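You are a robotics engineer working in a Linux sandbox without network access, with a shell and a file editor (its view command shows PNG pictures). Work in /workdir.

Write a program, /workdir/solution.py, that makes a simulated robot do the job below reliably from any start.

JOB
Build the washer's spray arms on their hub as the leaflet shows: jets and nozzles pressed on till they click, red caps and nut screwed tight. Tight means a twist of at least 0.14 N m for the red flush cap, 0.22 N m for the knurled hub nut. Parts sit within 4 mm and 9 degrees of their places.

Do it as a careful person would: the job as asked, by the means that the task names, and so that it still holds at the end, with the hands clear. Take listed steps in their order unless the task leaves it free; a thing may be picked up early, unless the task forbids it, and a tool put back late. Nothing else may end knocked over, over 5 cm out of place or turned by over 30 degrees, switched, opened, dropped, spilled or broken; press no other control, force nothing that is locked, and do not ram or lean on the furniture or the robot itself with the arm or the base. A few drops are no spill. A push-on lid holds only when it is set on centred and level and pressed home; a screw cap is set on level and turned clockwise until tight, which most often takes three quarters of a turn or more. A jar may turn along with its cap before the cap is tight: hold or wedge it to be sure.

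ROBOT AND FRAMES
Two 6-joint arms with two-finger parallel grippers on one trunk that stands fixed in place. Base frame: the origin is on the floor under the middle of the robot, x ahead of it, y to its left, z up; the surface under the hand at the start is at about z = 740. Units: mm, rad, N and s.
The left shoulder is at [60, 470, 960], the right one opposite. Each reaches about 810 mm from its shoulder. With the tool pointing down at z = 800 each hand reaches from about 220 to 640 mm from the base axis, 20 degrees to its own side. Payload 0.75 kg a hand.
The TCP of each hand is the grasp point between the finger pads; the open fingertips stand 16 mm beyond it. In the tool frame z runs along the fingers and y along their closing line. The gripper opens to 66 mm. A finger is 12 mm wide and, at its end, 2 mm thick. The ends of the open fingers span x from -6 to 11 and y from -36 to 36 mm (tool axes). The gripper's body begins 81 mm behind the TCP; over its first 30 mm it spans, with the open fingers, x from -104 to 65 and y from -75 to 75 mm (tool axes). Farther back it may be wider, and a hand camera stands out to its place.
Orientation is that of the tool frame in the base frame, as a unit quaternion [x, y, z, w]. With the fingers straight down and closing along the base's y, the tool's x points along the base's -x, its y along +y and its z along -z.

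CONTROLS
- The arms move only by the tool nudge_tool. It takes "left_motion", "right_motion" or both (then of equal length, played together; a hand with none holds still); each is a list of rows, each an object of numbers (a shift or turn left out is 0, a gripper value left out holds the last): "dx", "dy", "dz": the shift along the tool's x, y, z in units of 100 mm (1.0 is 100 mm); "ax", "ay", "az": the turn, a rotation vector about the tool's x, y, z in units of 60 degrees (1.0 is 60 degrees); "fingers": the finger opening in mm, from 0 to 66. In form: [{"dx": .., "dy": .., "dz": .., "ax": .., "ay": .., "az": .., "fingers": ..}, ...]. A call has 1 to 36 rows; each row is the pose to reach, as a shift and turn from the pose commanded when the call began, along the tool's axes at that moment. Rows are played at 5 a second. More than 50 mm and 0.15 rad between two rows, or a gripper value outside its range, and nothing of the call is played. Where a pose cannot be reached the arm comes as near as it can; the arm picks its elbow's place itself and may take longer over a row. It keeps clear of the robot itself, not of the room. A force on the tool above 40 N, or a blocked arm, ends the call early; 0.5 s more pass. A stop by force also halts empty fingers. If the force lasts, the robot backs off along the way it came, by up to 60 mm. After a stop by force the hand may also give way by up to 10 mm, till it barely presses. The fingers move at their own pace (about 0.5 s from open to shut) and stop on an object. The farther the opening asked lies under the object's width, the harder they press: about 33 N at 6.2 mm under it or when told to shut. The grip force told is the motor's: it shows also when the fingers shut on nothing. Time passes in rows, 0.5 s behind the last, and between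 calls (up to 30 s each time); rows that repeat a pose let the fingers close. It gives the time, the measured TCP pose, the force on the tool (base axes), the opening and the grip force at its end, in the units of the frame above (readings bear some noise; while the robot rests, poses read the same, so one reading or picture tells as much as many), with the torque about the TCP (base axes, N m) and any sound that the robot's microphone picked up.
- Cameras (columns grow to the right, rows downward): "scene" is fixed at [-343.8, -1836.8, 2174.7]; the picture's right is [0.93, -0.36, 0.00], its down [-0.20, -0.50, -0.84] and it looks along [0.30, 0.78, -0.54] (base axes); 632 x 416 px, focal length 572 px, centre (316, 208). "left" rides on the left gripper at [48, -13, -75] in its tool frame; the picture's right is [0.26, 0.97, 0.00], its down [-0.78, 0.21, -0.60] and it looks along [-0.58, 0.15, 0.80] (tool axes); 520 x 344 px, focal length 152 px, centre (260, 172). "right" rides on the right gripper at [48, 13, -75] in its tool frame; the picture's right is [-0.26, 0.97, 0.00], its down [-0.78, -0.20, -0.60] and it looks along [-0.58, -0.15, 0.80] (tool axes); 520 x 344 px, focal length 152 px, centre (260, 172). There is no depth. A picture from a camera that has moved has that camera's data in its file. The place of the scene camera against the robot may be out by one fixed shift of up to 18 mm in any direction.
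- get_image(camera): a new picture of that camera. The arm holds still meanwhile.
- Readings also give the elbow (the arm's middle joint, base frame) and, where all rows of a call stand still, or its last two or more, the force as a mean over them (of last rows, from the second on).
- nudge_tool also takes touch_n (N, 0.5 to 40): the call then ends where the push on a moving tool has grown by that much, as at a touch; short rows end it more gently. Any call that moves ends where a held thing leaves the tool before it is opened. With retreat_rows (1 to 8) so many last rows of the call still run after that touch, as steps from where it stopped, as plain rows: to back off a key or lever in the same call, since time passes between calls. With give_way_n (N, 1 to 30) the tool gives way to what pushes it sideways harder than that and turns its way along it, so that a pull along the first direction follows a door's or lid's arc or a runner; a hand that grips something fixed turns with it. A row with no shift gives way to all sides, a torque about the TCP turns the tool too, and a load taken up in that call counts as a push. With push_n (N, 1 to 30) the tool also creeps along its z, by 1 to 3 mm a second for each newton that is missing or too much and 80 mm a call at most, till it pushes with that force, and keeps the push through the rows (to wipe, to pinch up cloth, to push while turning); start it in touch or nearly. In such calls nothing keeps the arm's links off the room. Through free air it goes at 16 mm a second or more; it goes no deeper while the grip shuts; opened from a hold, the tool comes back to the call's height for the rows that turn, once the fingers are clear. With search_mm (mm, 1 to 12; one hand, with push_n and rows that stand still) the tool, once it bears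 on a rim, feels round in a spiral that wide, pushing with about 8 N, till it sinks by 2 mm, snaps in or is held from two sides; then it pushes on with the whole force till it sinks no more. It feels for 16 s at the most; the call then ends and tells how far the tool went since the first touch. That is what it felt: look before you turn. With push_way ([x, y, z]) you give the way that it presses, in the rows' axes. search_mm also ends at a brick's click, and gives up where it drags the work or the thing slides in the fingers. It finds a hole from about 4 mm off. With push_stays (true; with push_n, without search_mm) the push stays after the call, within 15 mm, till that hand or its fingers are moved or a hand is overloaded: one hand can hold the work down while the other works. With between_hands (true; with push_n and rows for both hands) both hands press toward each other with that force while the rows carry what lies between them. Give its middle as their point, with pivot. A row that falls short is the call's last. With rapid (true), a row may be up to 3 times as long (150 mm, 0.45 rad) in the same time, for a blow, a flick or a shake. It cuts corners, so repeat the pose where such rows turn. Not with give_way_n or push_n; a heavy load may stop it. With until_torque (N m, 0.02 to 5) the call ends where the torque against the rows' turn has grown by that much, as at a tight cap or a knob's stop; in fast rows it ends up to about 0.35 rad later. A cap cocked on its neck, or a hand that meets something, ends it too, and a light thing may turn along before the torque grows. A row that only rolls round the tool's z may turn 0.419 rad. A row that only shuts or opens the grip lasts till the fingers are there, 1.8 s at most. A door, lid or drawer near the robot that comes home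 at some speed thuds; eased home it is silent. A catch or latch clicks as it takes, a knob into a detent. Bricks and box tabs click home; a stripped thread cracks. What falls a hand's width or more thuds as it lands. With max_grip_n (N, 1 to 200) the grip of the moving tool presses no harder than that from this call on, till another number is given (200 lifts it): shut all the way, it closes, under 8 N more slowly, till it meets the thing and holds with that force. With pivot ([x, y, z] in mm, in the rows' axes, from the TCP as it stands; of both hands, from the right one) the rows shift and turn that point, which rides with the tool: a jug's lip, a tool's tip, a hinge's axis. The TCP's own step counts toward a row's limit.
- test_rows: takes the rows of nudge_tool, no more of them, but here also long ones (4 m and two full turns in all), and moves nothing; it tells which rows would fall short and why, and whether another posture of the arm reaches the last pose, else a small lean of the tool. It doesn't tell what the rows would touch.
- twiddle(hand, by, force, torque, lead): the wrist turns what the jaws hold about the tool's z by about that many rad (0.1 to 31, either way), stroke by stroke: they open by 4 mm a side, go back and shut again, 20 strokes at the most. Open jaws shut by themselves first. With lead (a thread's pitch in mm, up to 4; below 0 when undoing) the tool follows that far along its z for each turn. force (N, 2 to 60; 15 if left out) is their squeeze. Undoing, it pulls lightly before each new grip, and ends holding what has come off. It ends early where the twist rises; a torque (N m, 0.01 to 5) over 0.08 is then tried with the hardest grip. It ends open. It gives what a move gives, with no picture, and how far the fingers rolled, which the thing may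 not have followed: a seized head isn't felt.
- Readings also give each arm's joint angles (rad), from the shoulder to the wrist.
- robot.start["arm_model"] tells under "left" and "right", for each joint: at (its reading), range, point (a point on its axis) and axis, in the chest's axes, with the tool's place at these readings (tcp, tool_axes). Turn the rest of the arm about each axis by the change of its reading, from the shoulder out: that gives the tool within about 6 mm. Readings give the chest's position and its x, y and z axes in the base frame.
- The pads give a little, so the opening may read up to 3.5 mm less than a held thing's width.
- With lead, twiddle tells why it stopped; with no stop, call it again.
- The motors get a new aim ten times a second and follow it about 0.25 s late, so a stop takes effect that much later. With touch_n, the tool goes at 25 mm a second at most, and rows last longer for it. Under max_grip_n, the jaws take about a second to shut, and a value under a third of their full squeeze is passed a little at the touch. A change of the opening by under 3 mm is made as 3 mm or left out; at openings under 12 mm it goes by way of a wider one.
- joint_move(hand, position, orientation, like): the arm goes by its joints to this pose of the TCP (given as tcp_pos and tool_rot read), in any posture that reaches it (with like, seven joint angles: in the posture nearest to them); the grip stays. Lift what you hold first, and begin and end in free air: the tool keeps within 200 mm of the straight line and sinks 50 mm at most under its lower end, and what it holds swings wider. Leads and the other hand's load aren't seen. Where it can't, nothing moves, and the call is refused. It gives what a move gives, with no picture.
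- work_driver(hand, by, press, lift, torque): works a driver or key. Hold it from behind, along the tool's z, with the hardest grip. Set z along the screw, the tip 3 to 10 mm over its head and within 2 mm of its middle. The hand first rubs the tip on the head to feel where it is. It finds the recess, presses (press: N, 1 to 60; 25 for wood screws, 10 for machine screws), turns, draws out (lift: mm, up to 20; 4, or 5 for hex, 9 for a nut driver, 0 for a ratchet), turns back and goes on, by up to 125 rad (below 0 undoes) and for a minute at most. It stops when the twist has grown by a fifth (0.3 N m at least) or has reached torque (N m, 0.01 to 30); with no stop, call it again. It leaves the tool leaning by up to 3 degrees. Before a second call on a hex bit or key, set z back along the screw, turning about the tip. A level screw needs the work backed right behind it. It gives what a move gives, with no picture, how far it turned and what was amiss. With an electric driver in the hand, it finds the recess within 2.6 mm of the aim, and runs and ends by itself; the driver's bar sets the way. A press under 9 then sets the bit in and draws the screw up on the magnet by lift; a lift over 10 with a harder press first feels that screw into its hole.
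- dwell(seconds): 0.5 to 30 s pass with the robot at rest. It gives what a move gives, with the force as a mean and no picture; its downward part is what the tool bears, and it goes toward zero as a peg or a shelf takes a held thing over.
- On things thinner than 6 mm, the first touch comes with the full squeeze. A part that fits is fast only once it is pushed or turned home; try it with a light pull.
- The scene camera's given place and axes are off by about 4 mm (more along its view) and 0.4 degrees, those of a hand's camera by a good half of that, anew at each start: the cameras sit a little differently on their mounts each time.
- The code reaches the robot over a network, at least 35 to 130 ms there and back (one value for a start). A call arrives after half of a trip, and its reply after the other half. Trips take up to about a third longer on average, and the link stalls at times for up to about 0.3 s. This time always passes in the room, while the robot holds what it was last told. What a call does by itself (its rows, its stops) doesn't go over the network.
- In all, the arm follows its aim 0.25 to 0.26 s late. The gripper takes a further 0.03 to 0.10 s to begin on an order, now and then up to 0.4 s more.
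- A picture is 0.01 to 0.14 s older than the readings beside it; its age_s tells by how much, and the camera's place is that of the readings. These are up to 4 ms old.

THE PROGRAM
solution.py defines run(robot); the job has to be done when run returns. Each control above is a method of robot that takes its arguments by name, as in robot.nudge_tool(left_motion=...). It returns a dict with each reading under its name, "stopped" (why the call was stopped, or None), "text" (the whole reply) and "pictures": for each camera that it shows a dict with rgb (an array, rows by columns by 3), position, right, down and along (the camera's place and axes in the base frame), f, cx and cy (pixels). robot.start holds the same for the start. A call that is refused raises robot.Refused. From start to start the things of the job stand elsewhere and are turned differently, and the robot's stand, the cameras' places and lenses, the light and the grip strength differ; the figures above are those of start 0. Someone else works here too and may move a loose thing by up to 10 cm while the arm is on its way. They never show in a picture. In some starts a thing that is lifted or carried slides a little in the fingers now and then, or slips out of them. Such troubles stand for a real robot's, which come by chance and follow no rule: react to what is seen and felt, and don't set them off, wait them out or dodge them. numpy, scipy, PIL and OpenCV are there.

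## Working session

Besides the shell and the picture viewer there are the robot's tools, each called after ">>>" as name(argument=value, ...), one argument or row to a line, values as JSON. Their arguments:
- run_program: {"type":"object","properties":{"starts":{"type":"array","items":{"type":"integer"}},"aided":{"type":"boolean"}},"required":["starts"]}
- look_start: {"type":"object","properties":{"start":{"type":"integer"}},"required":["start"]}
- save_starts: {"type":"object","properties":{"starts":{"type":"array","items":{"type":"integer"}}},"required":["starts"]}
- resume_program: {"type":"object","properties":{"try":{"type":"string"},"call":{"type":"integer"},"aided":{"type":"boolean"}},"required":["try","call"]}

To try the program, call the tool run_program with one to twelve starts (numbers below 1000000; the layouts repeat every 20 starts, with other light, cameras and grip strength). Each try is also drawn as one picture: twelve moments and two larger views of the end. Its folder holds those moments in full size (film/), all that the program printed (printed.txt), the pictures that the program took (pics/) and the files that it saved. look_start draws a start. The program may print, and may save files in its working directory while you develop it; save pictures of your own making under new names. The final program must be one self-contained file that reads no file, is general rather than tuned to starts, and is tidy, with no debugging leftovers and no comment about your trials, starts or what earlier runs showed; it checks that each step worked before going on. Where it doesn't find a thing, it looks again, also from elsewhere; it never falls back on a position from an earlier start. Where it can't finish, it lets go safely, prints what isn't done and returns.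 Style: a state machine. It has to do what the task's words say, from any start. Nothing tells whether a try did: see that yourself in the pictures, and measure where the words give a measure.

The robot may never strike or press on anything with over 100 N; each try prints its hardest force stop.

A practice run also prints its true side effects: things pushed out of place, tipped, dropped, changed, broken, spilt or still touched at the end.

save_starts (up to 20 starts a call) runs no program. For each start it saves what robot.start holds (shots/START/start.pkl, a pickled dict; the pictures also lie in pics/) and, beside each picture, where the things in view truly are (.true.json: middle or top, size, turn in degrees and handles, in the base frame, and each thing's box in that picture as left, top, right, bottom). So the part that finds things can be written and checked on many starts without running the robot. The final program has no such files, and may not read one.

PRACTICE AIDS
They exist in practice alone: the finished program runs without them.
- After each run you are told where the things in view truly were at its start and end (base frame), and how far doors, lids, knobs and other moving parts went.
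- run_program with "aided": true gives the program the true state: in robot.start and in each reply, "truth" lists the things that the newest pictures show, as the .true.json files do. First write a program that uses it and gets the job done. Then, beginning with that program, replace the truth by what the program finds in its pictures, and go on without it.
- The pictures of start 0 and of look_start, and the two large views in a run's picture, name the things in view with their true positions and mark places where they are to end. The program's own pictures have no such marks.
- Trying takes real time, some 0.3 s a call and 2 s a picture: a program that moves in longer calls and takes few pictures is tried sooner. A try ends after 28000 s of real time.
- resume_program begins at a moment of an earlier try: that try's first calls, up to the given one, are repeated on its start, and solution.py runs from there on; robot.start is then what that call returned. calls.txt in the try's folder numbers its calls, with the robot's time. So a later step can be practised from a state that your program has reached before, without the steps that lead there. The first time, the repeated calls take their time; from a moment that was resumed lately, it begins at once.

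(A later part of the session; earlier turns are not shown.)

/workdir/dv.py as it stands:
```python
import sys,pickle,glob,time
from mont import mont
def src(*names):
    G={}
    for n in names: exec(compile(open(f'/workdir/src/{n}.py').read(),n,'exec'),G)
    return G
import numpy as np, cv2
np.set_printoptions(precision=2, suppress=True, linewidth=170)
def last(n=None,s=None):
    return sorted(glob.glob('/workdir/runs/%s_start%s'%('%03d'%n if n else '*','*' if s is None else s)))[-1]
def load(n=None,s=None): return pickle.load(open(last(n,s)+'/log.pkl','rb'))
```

>>> run_program(
  starts=[0,1,5,10,15,2,6,9],
  aided=true,
)

```text
start 0: the program ran to its end; ended at 1293 s after 820 calls; force stops 2, the hardest at 40 N; side effects: none; picture: runs/029_start0/film.png
truly, at the start (base frame, mm): grey wash arm middle [501.0, 338.0, 756.0], turned 1.0 degrees; black rinse arm middle [430.0, -178.0, 752.0], turned 0.0 degrees; green spacer middle [437.0, -243.0, 753.0], turned -52.0 degrees; white thrust ring middle [555.0, 261.0, 744.0], turned 20.0 degrees; white thrust ring middle [629.0, 213.0, 744.0], turned 131.0 degrees; blue jet middle [385.0, 593.0, 749.0], turned 18.0 degrees; blue jet middle [502.0, 415.0, 749.0], turned 17.0 degrees; blue jet middle [695.0, 466.0, 749.0], turned -66.0 degrees; blue jet middle [390.0, 462.0, 749.0], turned -26.0 degrees; red flush cap middle [331.0, 469.0, 748.0], turned -65.0 degrees; red flush cap middle [604.0, 432.0, 748.0], turned -29.0 degrees; yellow nozzle middle [425.0, -129.0, 748.0], turned 18.0 degrees; yellow nozzle middle [321.0, -24.0, 748.0], turned 177.0 degrees; yellow nozzle middle [548.0, -225.0, 748.0], turned -10.0 degrees; yellow nozzle middle [323.0, 143.0, 748.0], turned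 46.0 degrees; yellow nozzle middle [372.0, 148.0, 748.0], turned -154.0 degrees
truly, at the end (base frame, mm): grey wash arm middle [470.0, 100.0, 795.0], turned -90.0 degrees; black rinse arm middle [470.0, 100.0, 841.0], turned 180.0 degrees; red flush cap middle [470.0, -53.0, 811.0], turned -115.0 degrees; red flush cap middle [470.0, 253.0, 811.0], turned -53.0 degrees; yellow nozzle middle [425.0, -129.0, 748.0], turned 18.0 degrees; yellow nozzle middle [426.0, 502.0, 748.0], turned 158.0 degrees; knurled hub nut middle [412.0, -69.0, 748.0], turned 130.0 degrees; red clip middle [400.0, -515.0, 752.0], turned -90.0 degrees; blue stacking post middle [470.0, -520.0, 775.0], turned -90.0 degrees; green divider middle [465.0, -586.0, 776.0], turned 0.0 degrees; divider stand middle [465.0, -640.0, 753.0], turned -90.0 degrees; blue stacking post middle [540.0, -520.0, 775.0], turned -90.0 degrees
red cap: it stands on the rim
red cap: the left hand was stopped: stopped in row 3 (left hand): the force on the tool passed its limit at 40 N (the readings
red cap: the wash arm is not seen on the hub
red cap: the left hand was stopped: stopped in row 3 (left hand): the force on the tool passed its limit at 40 N (the readings
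red cap: the right hand was stopped: stopped in row 8 (right hand): the held thing left the tool; the commanded pose is now the
yellow nozzle: it stands on the rim
yellow nozzle: it stands on the rim
yellow nozzle: it stands on the rim
yellow nozzle: it stands on the rim
yellow nozzle: it stands on the rim
yellow nozzle: it stands on the rim
Not done: yellow nozzle, yellow nozzle, yellow nozzle, yellow nozzle, white ring, hub nut

start 1: the program ran to its end; ended at 814 s after 507 calls; force stops 1, the hardest at 40 N; side effects: none; picture: runs/029_start1/film.png
truly, at the start (base frame, mm): grey wash arm middle [437.0, 307.0, 756.0], turned -1.0 degrees; black rinse arm middle [460.0, -231.0, 752.0], turned -14.0 degrees; green spacer middle [306.0, -10.0, 753.0], turned 120.0 degrees; white thrust ring middle [601.0, -19.0, 744.0], turned -166.0 degrees; white thrust ring middle [269.0, 162.0, 744.0], turned 145.0 degrees; blue jet middle [522.0, 157.0, 749.0], turned -106.0 degrees; blue jet middle [365.0, 196.0, 749.0], turned -1.0 degrees; blue jet middle [360.0, 399.0, 749.0], turned -67.0 degrees; blue jet middle [302.0, 429.0, 749.0], turned 138.0 degrees; red flush cap middle [603.0, 376.0, 748.0], turned -114.0 degrees; red flush cap middle [406.0, 506.0, 748.0], turned -67.0 degrees; yellow nozzle middle [285.0, -174.0, 748.0], turned -11.0 degrees; yellow nozzle middle [405.0, -342.0, 748.0], turned 163.0 degrees; yellow nozzle middle [290.0, -429.0, 748.0], turned 55.0 degrees; yellow nozzle middle [437.0, 146.0, 748.0], turned 141.0 degrees; knurled hub nut middle [307.0, 94.0, 748.0], turned -5.0 degrees
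truly, at the end (base frame, mm): grey wash arm middle [420.0, 50.0, 795.0], turned -89.0 degrees; black rinse arm middle [460.0, -231.0, 752.0], turned -14.0 degrees; green spacer middle [306.0, -10.0, 753.0], turned 120.0 degrees; white thrust ring middle [601.0, -19.0, 744.0], turned -166.0 degrees; blue jet middle [421.0, -45.0, 812.0], turned -59.0 degrees; red flush cap middle [422.0, -103.0, 816.0], turned 168.0 degrees; red flush cap middle [419.0, 203.0, 811.0], turned -111.0 degrees; yellow nozzle middle [285.0, -174.0, 748.0], turned -11.0 degrees; yellow nozzle middle [405.0, -342.0, 748.0], turned 163.0 degrees; yellow nozzle middle [290.0, -429.0, 748.0], turned 55.0 degrees; yellow nozzle middle [631.0, -134.0, 748.0], turned 4.0 degrees; knurled hub nut middle [307.0, 94.0, 748.0], turned -5.0 degrees; red clip middle [350.0, -565.0, 752.0], turned -90.0 degrees; blue stacking post middle [420.0, -570.0, 775.0], turned -90.0 degrees; green divider middle [415.0, -636.0, 776.0], turned 0.0 degrees; blue stacking post middle [490.0, -570.0, 775.0], turned -90.0 degrees
wash arm: it meets something above its seat
red cap: it stands on the rim
red cap: it stands on the rim
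red cap: it stands on the rim
red cap: it stands on the rim
red cap: the left hand was stopped: stopped in row 4 (left hand): the force on the tool passed its limit at 40 N (the readings
red cap: the left hand was stopped: stopped in row 3 (left hand): the held thing left the tool; the commanded pose is now the 
Not done: red cap, green spacer, rinse arm, yellow nozzle, yellow nozzle, yellow nozzle, yellow nozzle, yellow nozzle, yellow nozzle, white ring, hub nut

start 5: the program ran to its end; ended at 296 s after 152 calls; force stops 0; side effects: none; picture: runs/029_start5/film.png
truly, at the start (base frame, mm): grey wash arm middle [490.0, 195.0, 756.0], turned 0.0 degrees; black rinse arm middle [466.0, -279.0, 752.0], turned -1.0 degrees; green spacer middle [573.0, -32.0, 753.0], turned -82.0 degrees; white thrust ring middle [362.0, -36.0, 744.0], turned -151.0 degrees; white thrust ring middle [409.0, 343.0, 744.0], turned 110.0 degrees; blue jet middle [375.0, 76.0, 749.0], turned 155.0 degrees; blue jet middle [331.0, 307.0, 749.0], turned 96.0 degrees; blue jet middle [304.0, 61.0, 749.0], turned -26.0 degrees; red flush cap middle [360.0, 29.0, 748.0], turned -79.0 degrees; red flush cap middle [587.0, 297.0, 748.0], turned -148.0 degrees; yellow nozzle middle [654.0, -52.0, 748.0], turned -88.0 degrees; yellow nozzle middle [514.0, -388.0, 748.0], turned 106.0 degrees; yellow nozzle middle [557.0, -137.0, 748.0], turned -61.0 degrees; yellow nozzle middle [332.0, -341.0, 748.0], turned -55.0 degrees; yellow nozzle middle [614.0, -396.0, 748.0], turned -127.0 degrees; yellow nozzle middle [341.0, -155.0, 748.0], turned -108.0 degrees
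truly, at the end (base frame, mm): grey wash arm middle [328.0, 222.0, 756.0], turned -46.0 degrees; black rinse arm middle [466.0, -279.0, 752.0], turned -1.0 degrees; green spacer middle [573.0, -32.0, 753.0], turned -82.0 degrees; white thrust ring middle [470.0, -49.0, 774.0], turned -146.0 degrees; white thrust ring middle [409.0, 343.0, 744.0], turned 110.0 degrees; blue jet middle [375.0, 76.0, 749.0], turned 155.0 degrees; blue jet middle [622.0, 390.0, 749.0], turned 130.0 degrees; blue jet middle [331.0, 307.0, 749.0], turned 96.0 degrees; blue jet middle [304.0, 61.0, 749.0], turned -26.0 degrees; red flush cap middle [360.0, 29.0, 748.0], turned -79.0 degrees; red flush cap middle [587.0, 297.0, 748.0], turned -148.0 degrees; yellow nozzle middle [514.0, -388.0, 748.0], turned 106.0 degrees; yellow nozzle middle [332.0, -341.0, 748.0], turned -55.0 degrees; yellow nozzle middle [614.0, -396.0, 748.0], turned -127.0 degrees; yellow nozzle middle [341.0, -155.0, 748.0], turned -108.0 degrees; knurled hub nut middle [415.0, -171.0, 748.0], turned 171.0 degrees
wash arm: the left hand cannot reach [322. 226. 811.]
wash arm: the left hand cannot reach [322. 226. 806.]
wash arm: the left hand cannot reach [323. 228. 810.]
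wash arm: the left hand cannot reach [322. 231. 809.]
wash arm: the left hand cannot reach [323. 232. 809.]
wash arm: the left hand cannot reach [323. 234. 808.]
wash arm: the left hand cannot reach [322. 236. 807.]
wash arm: the left hand cannot reach [320. 238. 806.]
wash arm: the left hand cannot reach [319. 239. 804.]
wash arm: the left hand cannot reach [317. 241. 803.]
wash arm: the left hand cannot reach [317. 242. 802.]
Not done: wash arm, blue jet, blue jet, blue jet, blue jet, red cap, red cap, green spacer, rinse arm, yellow nozzle, yellow nozzle, yellow nozzle, yellow nozzle, yellow nozzle, yellow nozzle, white ring, hub nut

start 10: the program ran to its end; ended at 646 s after 327 calls; force stops 0; side effects: none; picture: runs/029_start10/film.png
truly, at the start (base frame, mm): grey wash arm middle [449.0, 92.0, 756.0], turned 2.0 degrees; black rinse arm middle [587.0, -626.0, 752.0], turned -20.0 degrees; green spacer middle [587.0, 28.0, 753.0], turned 5.0 degrees; white thrust ring middle [540.0, -75.0, 744.0], turned 70.0 degrees; white thrust ring middle [585.0, -149.0, 744.0], turned 61.0 degrees; blue jet middle [632.0, -245.0, 749.0], turned 52.0 degrees; blue jet middle [676.0, 98.0, 749.0], turned -29.0 degrees; blue jet middle [575.0, 208.0, 749.0], turned -64.0 degrees; blue jet middle [463.0, 203.0, 749.0], turned 49.0 degrees; red flush cap middle [307.0, 190.0, 748.0], turned 36.0 degrees; red flush cap middle [415.0, 183.0, 748.0], turned 159.0 degrees; yellow nozzle middle [424.0, -348.0, 748.0], turned -163.0 degrees; yellow nozzle middle [459.0, -419.0, 748.0], turned 35.0 degrees; yellow nozzle middle [329.0, -325.0, 748.0], turned -148.0 degrees; yellow nozzle middle [518.0, -313.0, 748.0], turned -51.0 degrees; yellow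 nozzle middle [384.0, -342.0, 748.0], turned -35.0 degrees
truly, at the end (base frame, mm): grey wash arm middle [449.0, 92.0, 756.0], turned 2.0 degrees; black rinse arm middle [587.0, -626.0, 752.0], turned -20.0 degrees; green spacer middle [587.0, 28.0, 753.0], turned 5.0 degrees; white thrust ring middle [540.0, -75.0, 744.0], turned 70.0 degrees; white thrust ring middle [585.0, -149.0, 744.0], turned 61.0 degrees; blue jet middle [632.0, -245.0, 749.0], turned 52.0 degrees; blue jet middle [676.0, 98.0, 749.0], turned -29.0 degrees; blue jet middle [575.0, 208.0, 749.0], turned -64.0 degrees; blue jet middle [463.0, 203.0, 749.0], turned 49.0 degrees; red flush cap middle [307.0, 190.0, 748.0], turned 36.0 degrees; red flush cap middle [415.0, 183.0, 748.0], turned 159.0 degrees; yellow nozzle middle [424.0, -348.0, 748.0], turned -163.0 degrees; yellow nozzle middle [459.0, -419.0, 748.0], turned 35.0 degrees; yellow nozzle middle [329.0, -325.0, 748.0], turned -148.0 degrees; yellow nozzle middle [518.0, -313.0, 748.0], turned -51.0 degrees; yellow nozzle middle [384.0, -342.0, 748.0], turned -35.0 degrees
white ring: the left hand cannot reach [ 469. -167.  929.]
white ring: the left hand cannot reach [ 469. -168.  929.]
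white ring: the left hand cannot reach [ 469. -168.  929.]
white ring: the left hand cannot reach [ 469. -170.  929.]
white ring: the left hand cannot reach [ 469. -168.  929.]
white ring: the left hand cannot reach [ 469. -167.  929.]
Not done: white ring, wash arm, blue jet, blue jet, blue jet, blue jet, red cap, red cap, green spacer, rinse arm, yellow nozzle, yellow nozzle, yellow nozzle, yellow nozzle, yellow nozzle, yellow nozzle, white ring, hub nut

start 15: the program ran to its end; ended at 2543 s after 1703 calls; force stops 0; side effects: none; picture: runs/029_start15/film.png
truly, at the start (base frame, mm): grey wash arm middle [520.0, 245.0, 756.0], turned 0.0 degrees; black rinse arm middle [360.0, -339.0, 752.0], turned -84.0 degrees; green spacer middle [507.0, -337.0, 753.0], turned 144.0 degrees; white thrust ring middle [433.0, 63.0, 744.0], turned -113.0 degrees; white thrust ring middle [432.0, 336.0, 744.0], turned 114.0 degrees; blue jet middle [693.0, 438.0, 749.0], turned 81.0 degrees; blue jet middle [515.0, 184.0, 749.0], turned -25.0 degrees; blue jet middle [531.0, 331.0, 749.0], turned -62.0 degrees; blue jet middle [363.0, 156.0, 749.0], turned -142.0 degrees; red flush cap middle [472.0, 440.0, 748.0], turned 81.0 degrees; red flush cap middle [536.0, 100.0, 748.0], turned 150.0 degrees; yellow nozzle middle [388.0, -154.0, 748.0], turned 83.0 degrees; yellow nozzle middle [400.0, -41.0, 748.0], turned 13.0 degrees; yellow nozzle middle [623.0, -79.0, 748.0], turned 134.0 degrees; yellow nozzle middle [515.0, -228.0, 748.0], turned 124.0 degrees; yellow nozzle middle [515.0, -178.0, 748.0], turned -23.0 degrees
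truly, at the end (base frame, mm): grey wash arm middle [520.0, 0.0, 795.0], turned -92.0 degrees; black rinse arm middle [360.0, -339.0, 752.0], turned -84.0 degrees; green spacer middle [507.0, -337.0, 753.0], turned 144.0 degrees; white thrust ring middle [432.0, 336.0, 744.0], turned 114.0 degrees; blue jet middle [522.0, 50.0, 812.0], turned 14.0 degrees; blue jet middle [518.0, -50.0, 812.0], turned -35.0 degrees; blue jet middle [524.0, 95.0, 812.0], turned -87.0 degrees; blue jet middle [516.0, -95.0, 812.0], turned -168.0 degrees; red flush cap middle [526.0, 153.0, 811.0], turned 48.0 degrees; red flush cap middle [514.0, -153.0, 811.0], turned 120.0 degrees; yellow nozzle middle [388.0, -154.0, 748.0], turned 83.0 degrees; yellow nozzle middle [623.0, -79.0, 748.0], turned 134.0 degrees; yellow nozzle middle [515.0, -228.0, 748.0], turned 124.0 degrees; yellow nozzle middle [336.0, -119.0, 748.0], turned 135.0 degrees; knurled hub nut middle [618.0, -297.0, 748.0], turned -27.0 degrees; red clip middle [450.0, -615.0, 752.0], turned -90.0 degrees
white ring: it is not seen sitting home
white ring: the fingers shut to 20 mm
white ring: the fingers shut to 17 mm
red cap: it does not get tight
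red cap: it does not get tight
red cap: it does not get tight
red cap: it does not get tight
red cap: it does not get tight
red cap: it does not get tight
Not done: red cap, green spacer, rinse arm, yellow nozzle, yellow nozzle, yellow nozzle, yellow nozzle, yellow nozzle, yellow nozzle, white ring, hub nut

start 2: the program ran to its end; ended at 1422 s after 867 calls; force stops 0; side effects: none; picture: runs/029_start2/film.png
truly, at the start (base frame, mm): grey wash arm middle [462.0, 221.0, 756.0], turned 5.0 degrees; black rinse arm middle [443.0, -259.0, 752.0], turned -14.0 degrees; green spacer middle [385.0, 142.0, 753.0], turned 96.0 degrees; white thrust ring middle [464.0, 398.0, 744.0], turned 47.0 degrees; white thrust ring middle [616.0, 135.0, 744.0], turned 77.0 degrees; blue jet middle [474.0, -172.0, 749.0], turned 102.0 degrees; blue jet middle [389.0, 362.0, 749.0], turned -146.0 degrees; blue jet middle [436.0, 298.0, 749.0], turned -53.0 degrees; blue jet middle [411.0, 55.0, 749.0], turned 126.0 degrees; red flush cap middle [528.0, 77.0, 748.0], turned -147.0 degrees; red flush cap middle [547.0, 345.0, 748.0], turned -171.0 degrees; yellow nozzle middle [311.0, -390.0, 748.0], turned -65.0 degrees; yellow nozzle middle [361.0, -37.0, 748.0], turned -99.0 degrees; yellow nozzle middle [355.0, -100.0, 748.0], turned 34.0 degrees; yellow nozzle middle [386.0, -154.0, 748.0], turned 43.0 degrees; knurled hub nut middle [365.0, -365.0, 748.0], turned -17.0 degrees
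truly, at the end (base frame, mm): grey wash arm middle [470.0, -50.0, 795.0], turned -92.0 degrees; black rinse arm middle [443.0, -259.0, 752.0], turned -14.0 degrees; green spacer middle [470.0, -49.0, 816.0], turned 95.0 degrees; white thrust ring middle [464.0, 398.0, 744.0], turned 47.0 degrees; blue jet middle [473.0, 45.0, 812.0], turned -73.0 degrees; blue jet middle [472.0, 0.0, 812.0], turned 98.0 degrees; red flush cap middle [476.0, 103.0, 811.0], turned 158.0 degrees; yellow nozzle middle [311.0, -390.0, 748.0], turned -65.0 degrees; yellow nozzle middle [592.0, -487.0, 748.0], turned 147.0 degrees; yellow nozzle middle [355.0, -100.0, 748.0], turned 34.0 degrees; yellow nozzle middle [386.0, -154.0, 748.0], turned 43.0 degrees; knurled hub nut middle [365.0, -365.0, 748.0], turned -17.0 degrees; red clip middle [400.0, -665.0, 752.0], turned -90.0 degrees; blue stacking post middle [470.0, -670.0, 775.0], turned -90.0 degrees; green divider middle [465.0, -736.0, 776.0], turned 0.0 degrees; blue stacking post middle [540.0, -670.0, 775.0], turned -90.0 degrees
blue jet: it stands on the rim
blue jet: it stands on the rim
red cap: it stands on the rim
red cap: it is not seen between the fingers
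rinse arm: no hand can bring it to its place
rinse arm: no hand can bring it to its place
rinse arm: no hand can bring it to its place
rinse arm: no hand can bring it to its place
rinse arm: no hand can bring it to its place
rinse arm: no hand can bring it to its place
Not done: rinse arm, yellow nozzle, yellow nozzle, yellow nozzle, yellow nozzle, yellow nozzle, yellow nozzle, white ring, hub nut

start 6: the program ran to its end; ended at 1042 s after 609 calls; force stops 0; side effects: none; picture: runs/029_start6/film.png
truly, at the start (base frame, mm): grey wash arm middle [520.0, 195.0, 756.0], turned 0.0 degrees; black rinse arm middle [454.0, -433.0, 752.0], turned 74.0 degrees; green spacer middle [540.0, 95.0, 753.0], turned -23.0 degrees; white thrust ring middle [634.0, -93.0, 744.0], turned -130.0 degrees; white thrust ring middle [376.0, 58.0, 744.0], turned 114.0 degrees; blue jet middle [425.0, 348.0, 749.0], turned -169.0 degrees; blue jet middle [550.0, 257.0, 749.0], turned 124.0 degrees; blue jet middle [435.0, 105.0, 749.0], turned -48.0 degrees; blue jet middle [482.0, 299.0, 749.0], turned -157.0 degrees; red flush cap middle [418.0, 272.0, 748.0], turned 114.0 degrees; red flush cap middle [587.0, 341.0, 748.0], turned -102.0 degrees; yellow nozzle middle [428.0, -94.0, 748.0], turned 102.0 degrees; yellow nozzle middle [408.0, -171.0, 748.0], turned -52.0 degrees; yellow nozzle middle [497.0, -242.0, 748.0], turned -113.0 degrees; yellow nozzle middle [561.0, -209.0, 748.0], turned -5.0 degrees; knurled hub nut middle [485.0, -185.0, 748.0], turned -47.0 degrees
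truly, at the end (base frame, mm): grey wash arm middle [520.0, -50.0, 795.0], turned -91.0 degrees; black rinse arm middle [454.0, -433.0, 752.0], turned 74.0 degrees; green spacer middle [371.0, 31.0, 753.0], turned -40.0 degrees; white thrust ring middle [634.0, -93.0, 744.0], turned -130.0 degrees; white thrust ring middle [520.0, -49.0, 774.0], turned 98.0 degrees; blue jet middle [520.0, -100.0, 812.0], turned -53.0 degrees; red flush cap middle [546.0, -448.0, 748.0], turned -8.0 degrees; red flush cap middle [521.0, 103.0, 811.0], turned -127.0 degrees; yellow nozzle middle [428.0, -94.0, 748.0], turned 102.0 degrees; yellow nozzle middle [408.0, -171.0, 748.0], turned -52.0 degrees; knurled hub nut middle [333.0, -249.0, 748.0], turned -42.0 degrees; red clip middle [450.0, -665.0, 752.0], turned -90.0 degrees; blue stacking post middle [520.0, -670.0, 775.0], turned -90.0 degrees; green divider middle [515.0, -736.0, 776.0], turned 0.0 degrees; blue tray middle [510.0, 720.0, 755.0], turned -90.0 degrees; blue stacking post middle [590.0, -670.0, 775.0], turned -90.0 degrees
red cap: it stands on the rim
red cap: it stands on the rim
red cap: it stands on the rim
red cap: it stands on the rim
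red cap: it stands on the rim
red cap: it stands on the rim
Not done: red cap, green spacer, rinse arm, yellow nozzle, yellow nozzle, yellow nozzle, yellow nozzle, yellow nozzle, yellow nozzle, white ring, hub nut

start 9: the program ran to its end; ended at 490 s after 240 calls; force stops 2, the hardest at 50 N; side effects: none; picture: runs/029_start9/film.png
truly, at the start (base frame, mm): grey wash arm middle [470.0, 245.0, 756.0], turned 0.0 degrees; black rinse arm middle [479.0, -257.0, 752.0], turned 2.0 degrees; green spacer middle [537.0, -165.0, 753.0], turned -24.0 degrees; white thrust ring middle [401.0, 338.0, 744.0], turned -37.0 degrees; white thrust ring middle [532.0, 134.0, 744.0], turned 17.0 degrees; blue jet middle [368.0, 44.0, 749.0], turned -35.0 degrees; blue jet middle [581.0, -63.0, 749.0], turned -140.0 degrees; blue jet middle [585.0, -21.0, 749.0], turned -4.0 degrees; red flush cap middle [534.0, 336.0, 748.0], turned 95.0 degrees; red flush cap middle [612.0, 55.0, 748.0], turned 150.0 degrees; yellow nozzle middle [453.0, -122.0, 748.0], turned 122.0 degrees; yellow nozzle middle [339.0, -110.0, 748.0], turned -177.0 degrees; yellow nozzle middle [301.0, -47.0, 748.0], turned 55.0 degrees; yellow nozzle middle [476.0, 91.0, 748.0], turned -37.0 degrees; yellow nozzle middle [534.0, -328.0, 748.0], turned 93.0 degrees; knurled hub nut middle [326.0, -385.0, 748.0], turned 31.0 degrees
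truly, at the end (base frame, mm): grey wash arm middle [285.0, 277.0, 756.0], turned -90.0 degrees; black rinse arm middle [479.0, -257.0, 752.0], turned 2.0 degrees; green spacer middle [537.0, -165.0, 753.0], turned -24.0 degrees; white thrust ring middle [401.0, 338.0, 744.0], turned -37.0 degrees; white thrust ring middle [470.0, 0.0, 774.0], turned 8.0 degrees; blue jet middle [368.0, 44.0, 749.0], turned -35.0 degrees; red flush cap middle [612.0, 55.0, 748.0], turned 150.0 degrees; yellow nozzle middle [286.0, -198.0, 748.0], turned 129.0 degrees; yellow nozzle middle [339.0, -110.0, 748.0], turned -177.0 degrees; knurled hub nut middle [326.0, -385.0, 748.0], turned 31.0 degrees; red clip middle [400.0, -615.0, 752.0], turned -90.0 degrees; blue stacking post middle [470.0, -620.0, 775.0], turned -90.0 degrees; green divider middle [465.0, -686.0, 776.0], turned 0.0 degrees; blue stacking post middle [540.0, -620.0, 775.0], turned -90.0 degrees; divider stand middle [465.0, -740.0, 753.0], turned -90.0 degrees; blue tray middle [460.0, 770.0, 755.0], turned -90.0 degrees
wash arm: the left hand was stopped: stopped in row 5 (left hand): the force on the tool passed its limit at 49 N (the readings
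wash arm: the left hand was stopped: stopped in row 2 (left hand): the force on the tool passed its limit at 50 N (the readings
Not done: wash arm, blue jet, blue jet, blue jet, blue jet, red cap, red cap, green spacer, rinse arm, yellow nozzle, yellow nozzle, yellow nozzle, yellow nozzle, yellow nozzle, yellow nozzle, white ring, hub nut
```

```bash
cd /workdir; python3 pr.py 29 0 1 6 2 15 | cut -c1-140
```

```text
Traceback (most recent call last):
  File "/workdir/pr.py", line 9, in <module>
    head='%s:%d %s %s r%.0f t%.0f g%.0f tip%.0f|'%(s,i,k['part'][0][0],h[0],r,np.degrees(hold[2]),L[i-1][2][h+'_finger_force'],tip)
                                                                                                  ~~~~~~~~~^^^^^^^^^^^^^^^^^^^
KeyError: 'left_finger_force'
```

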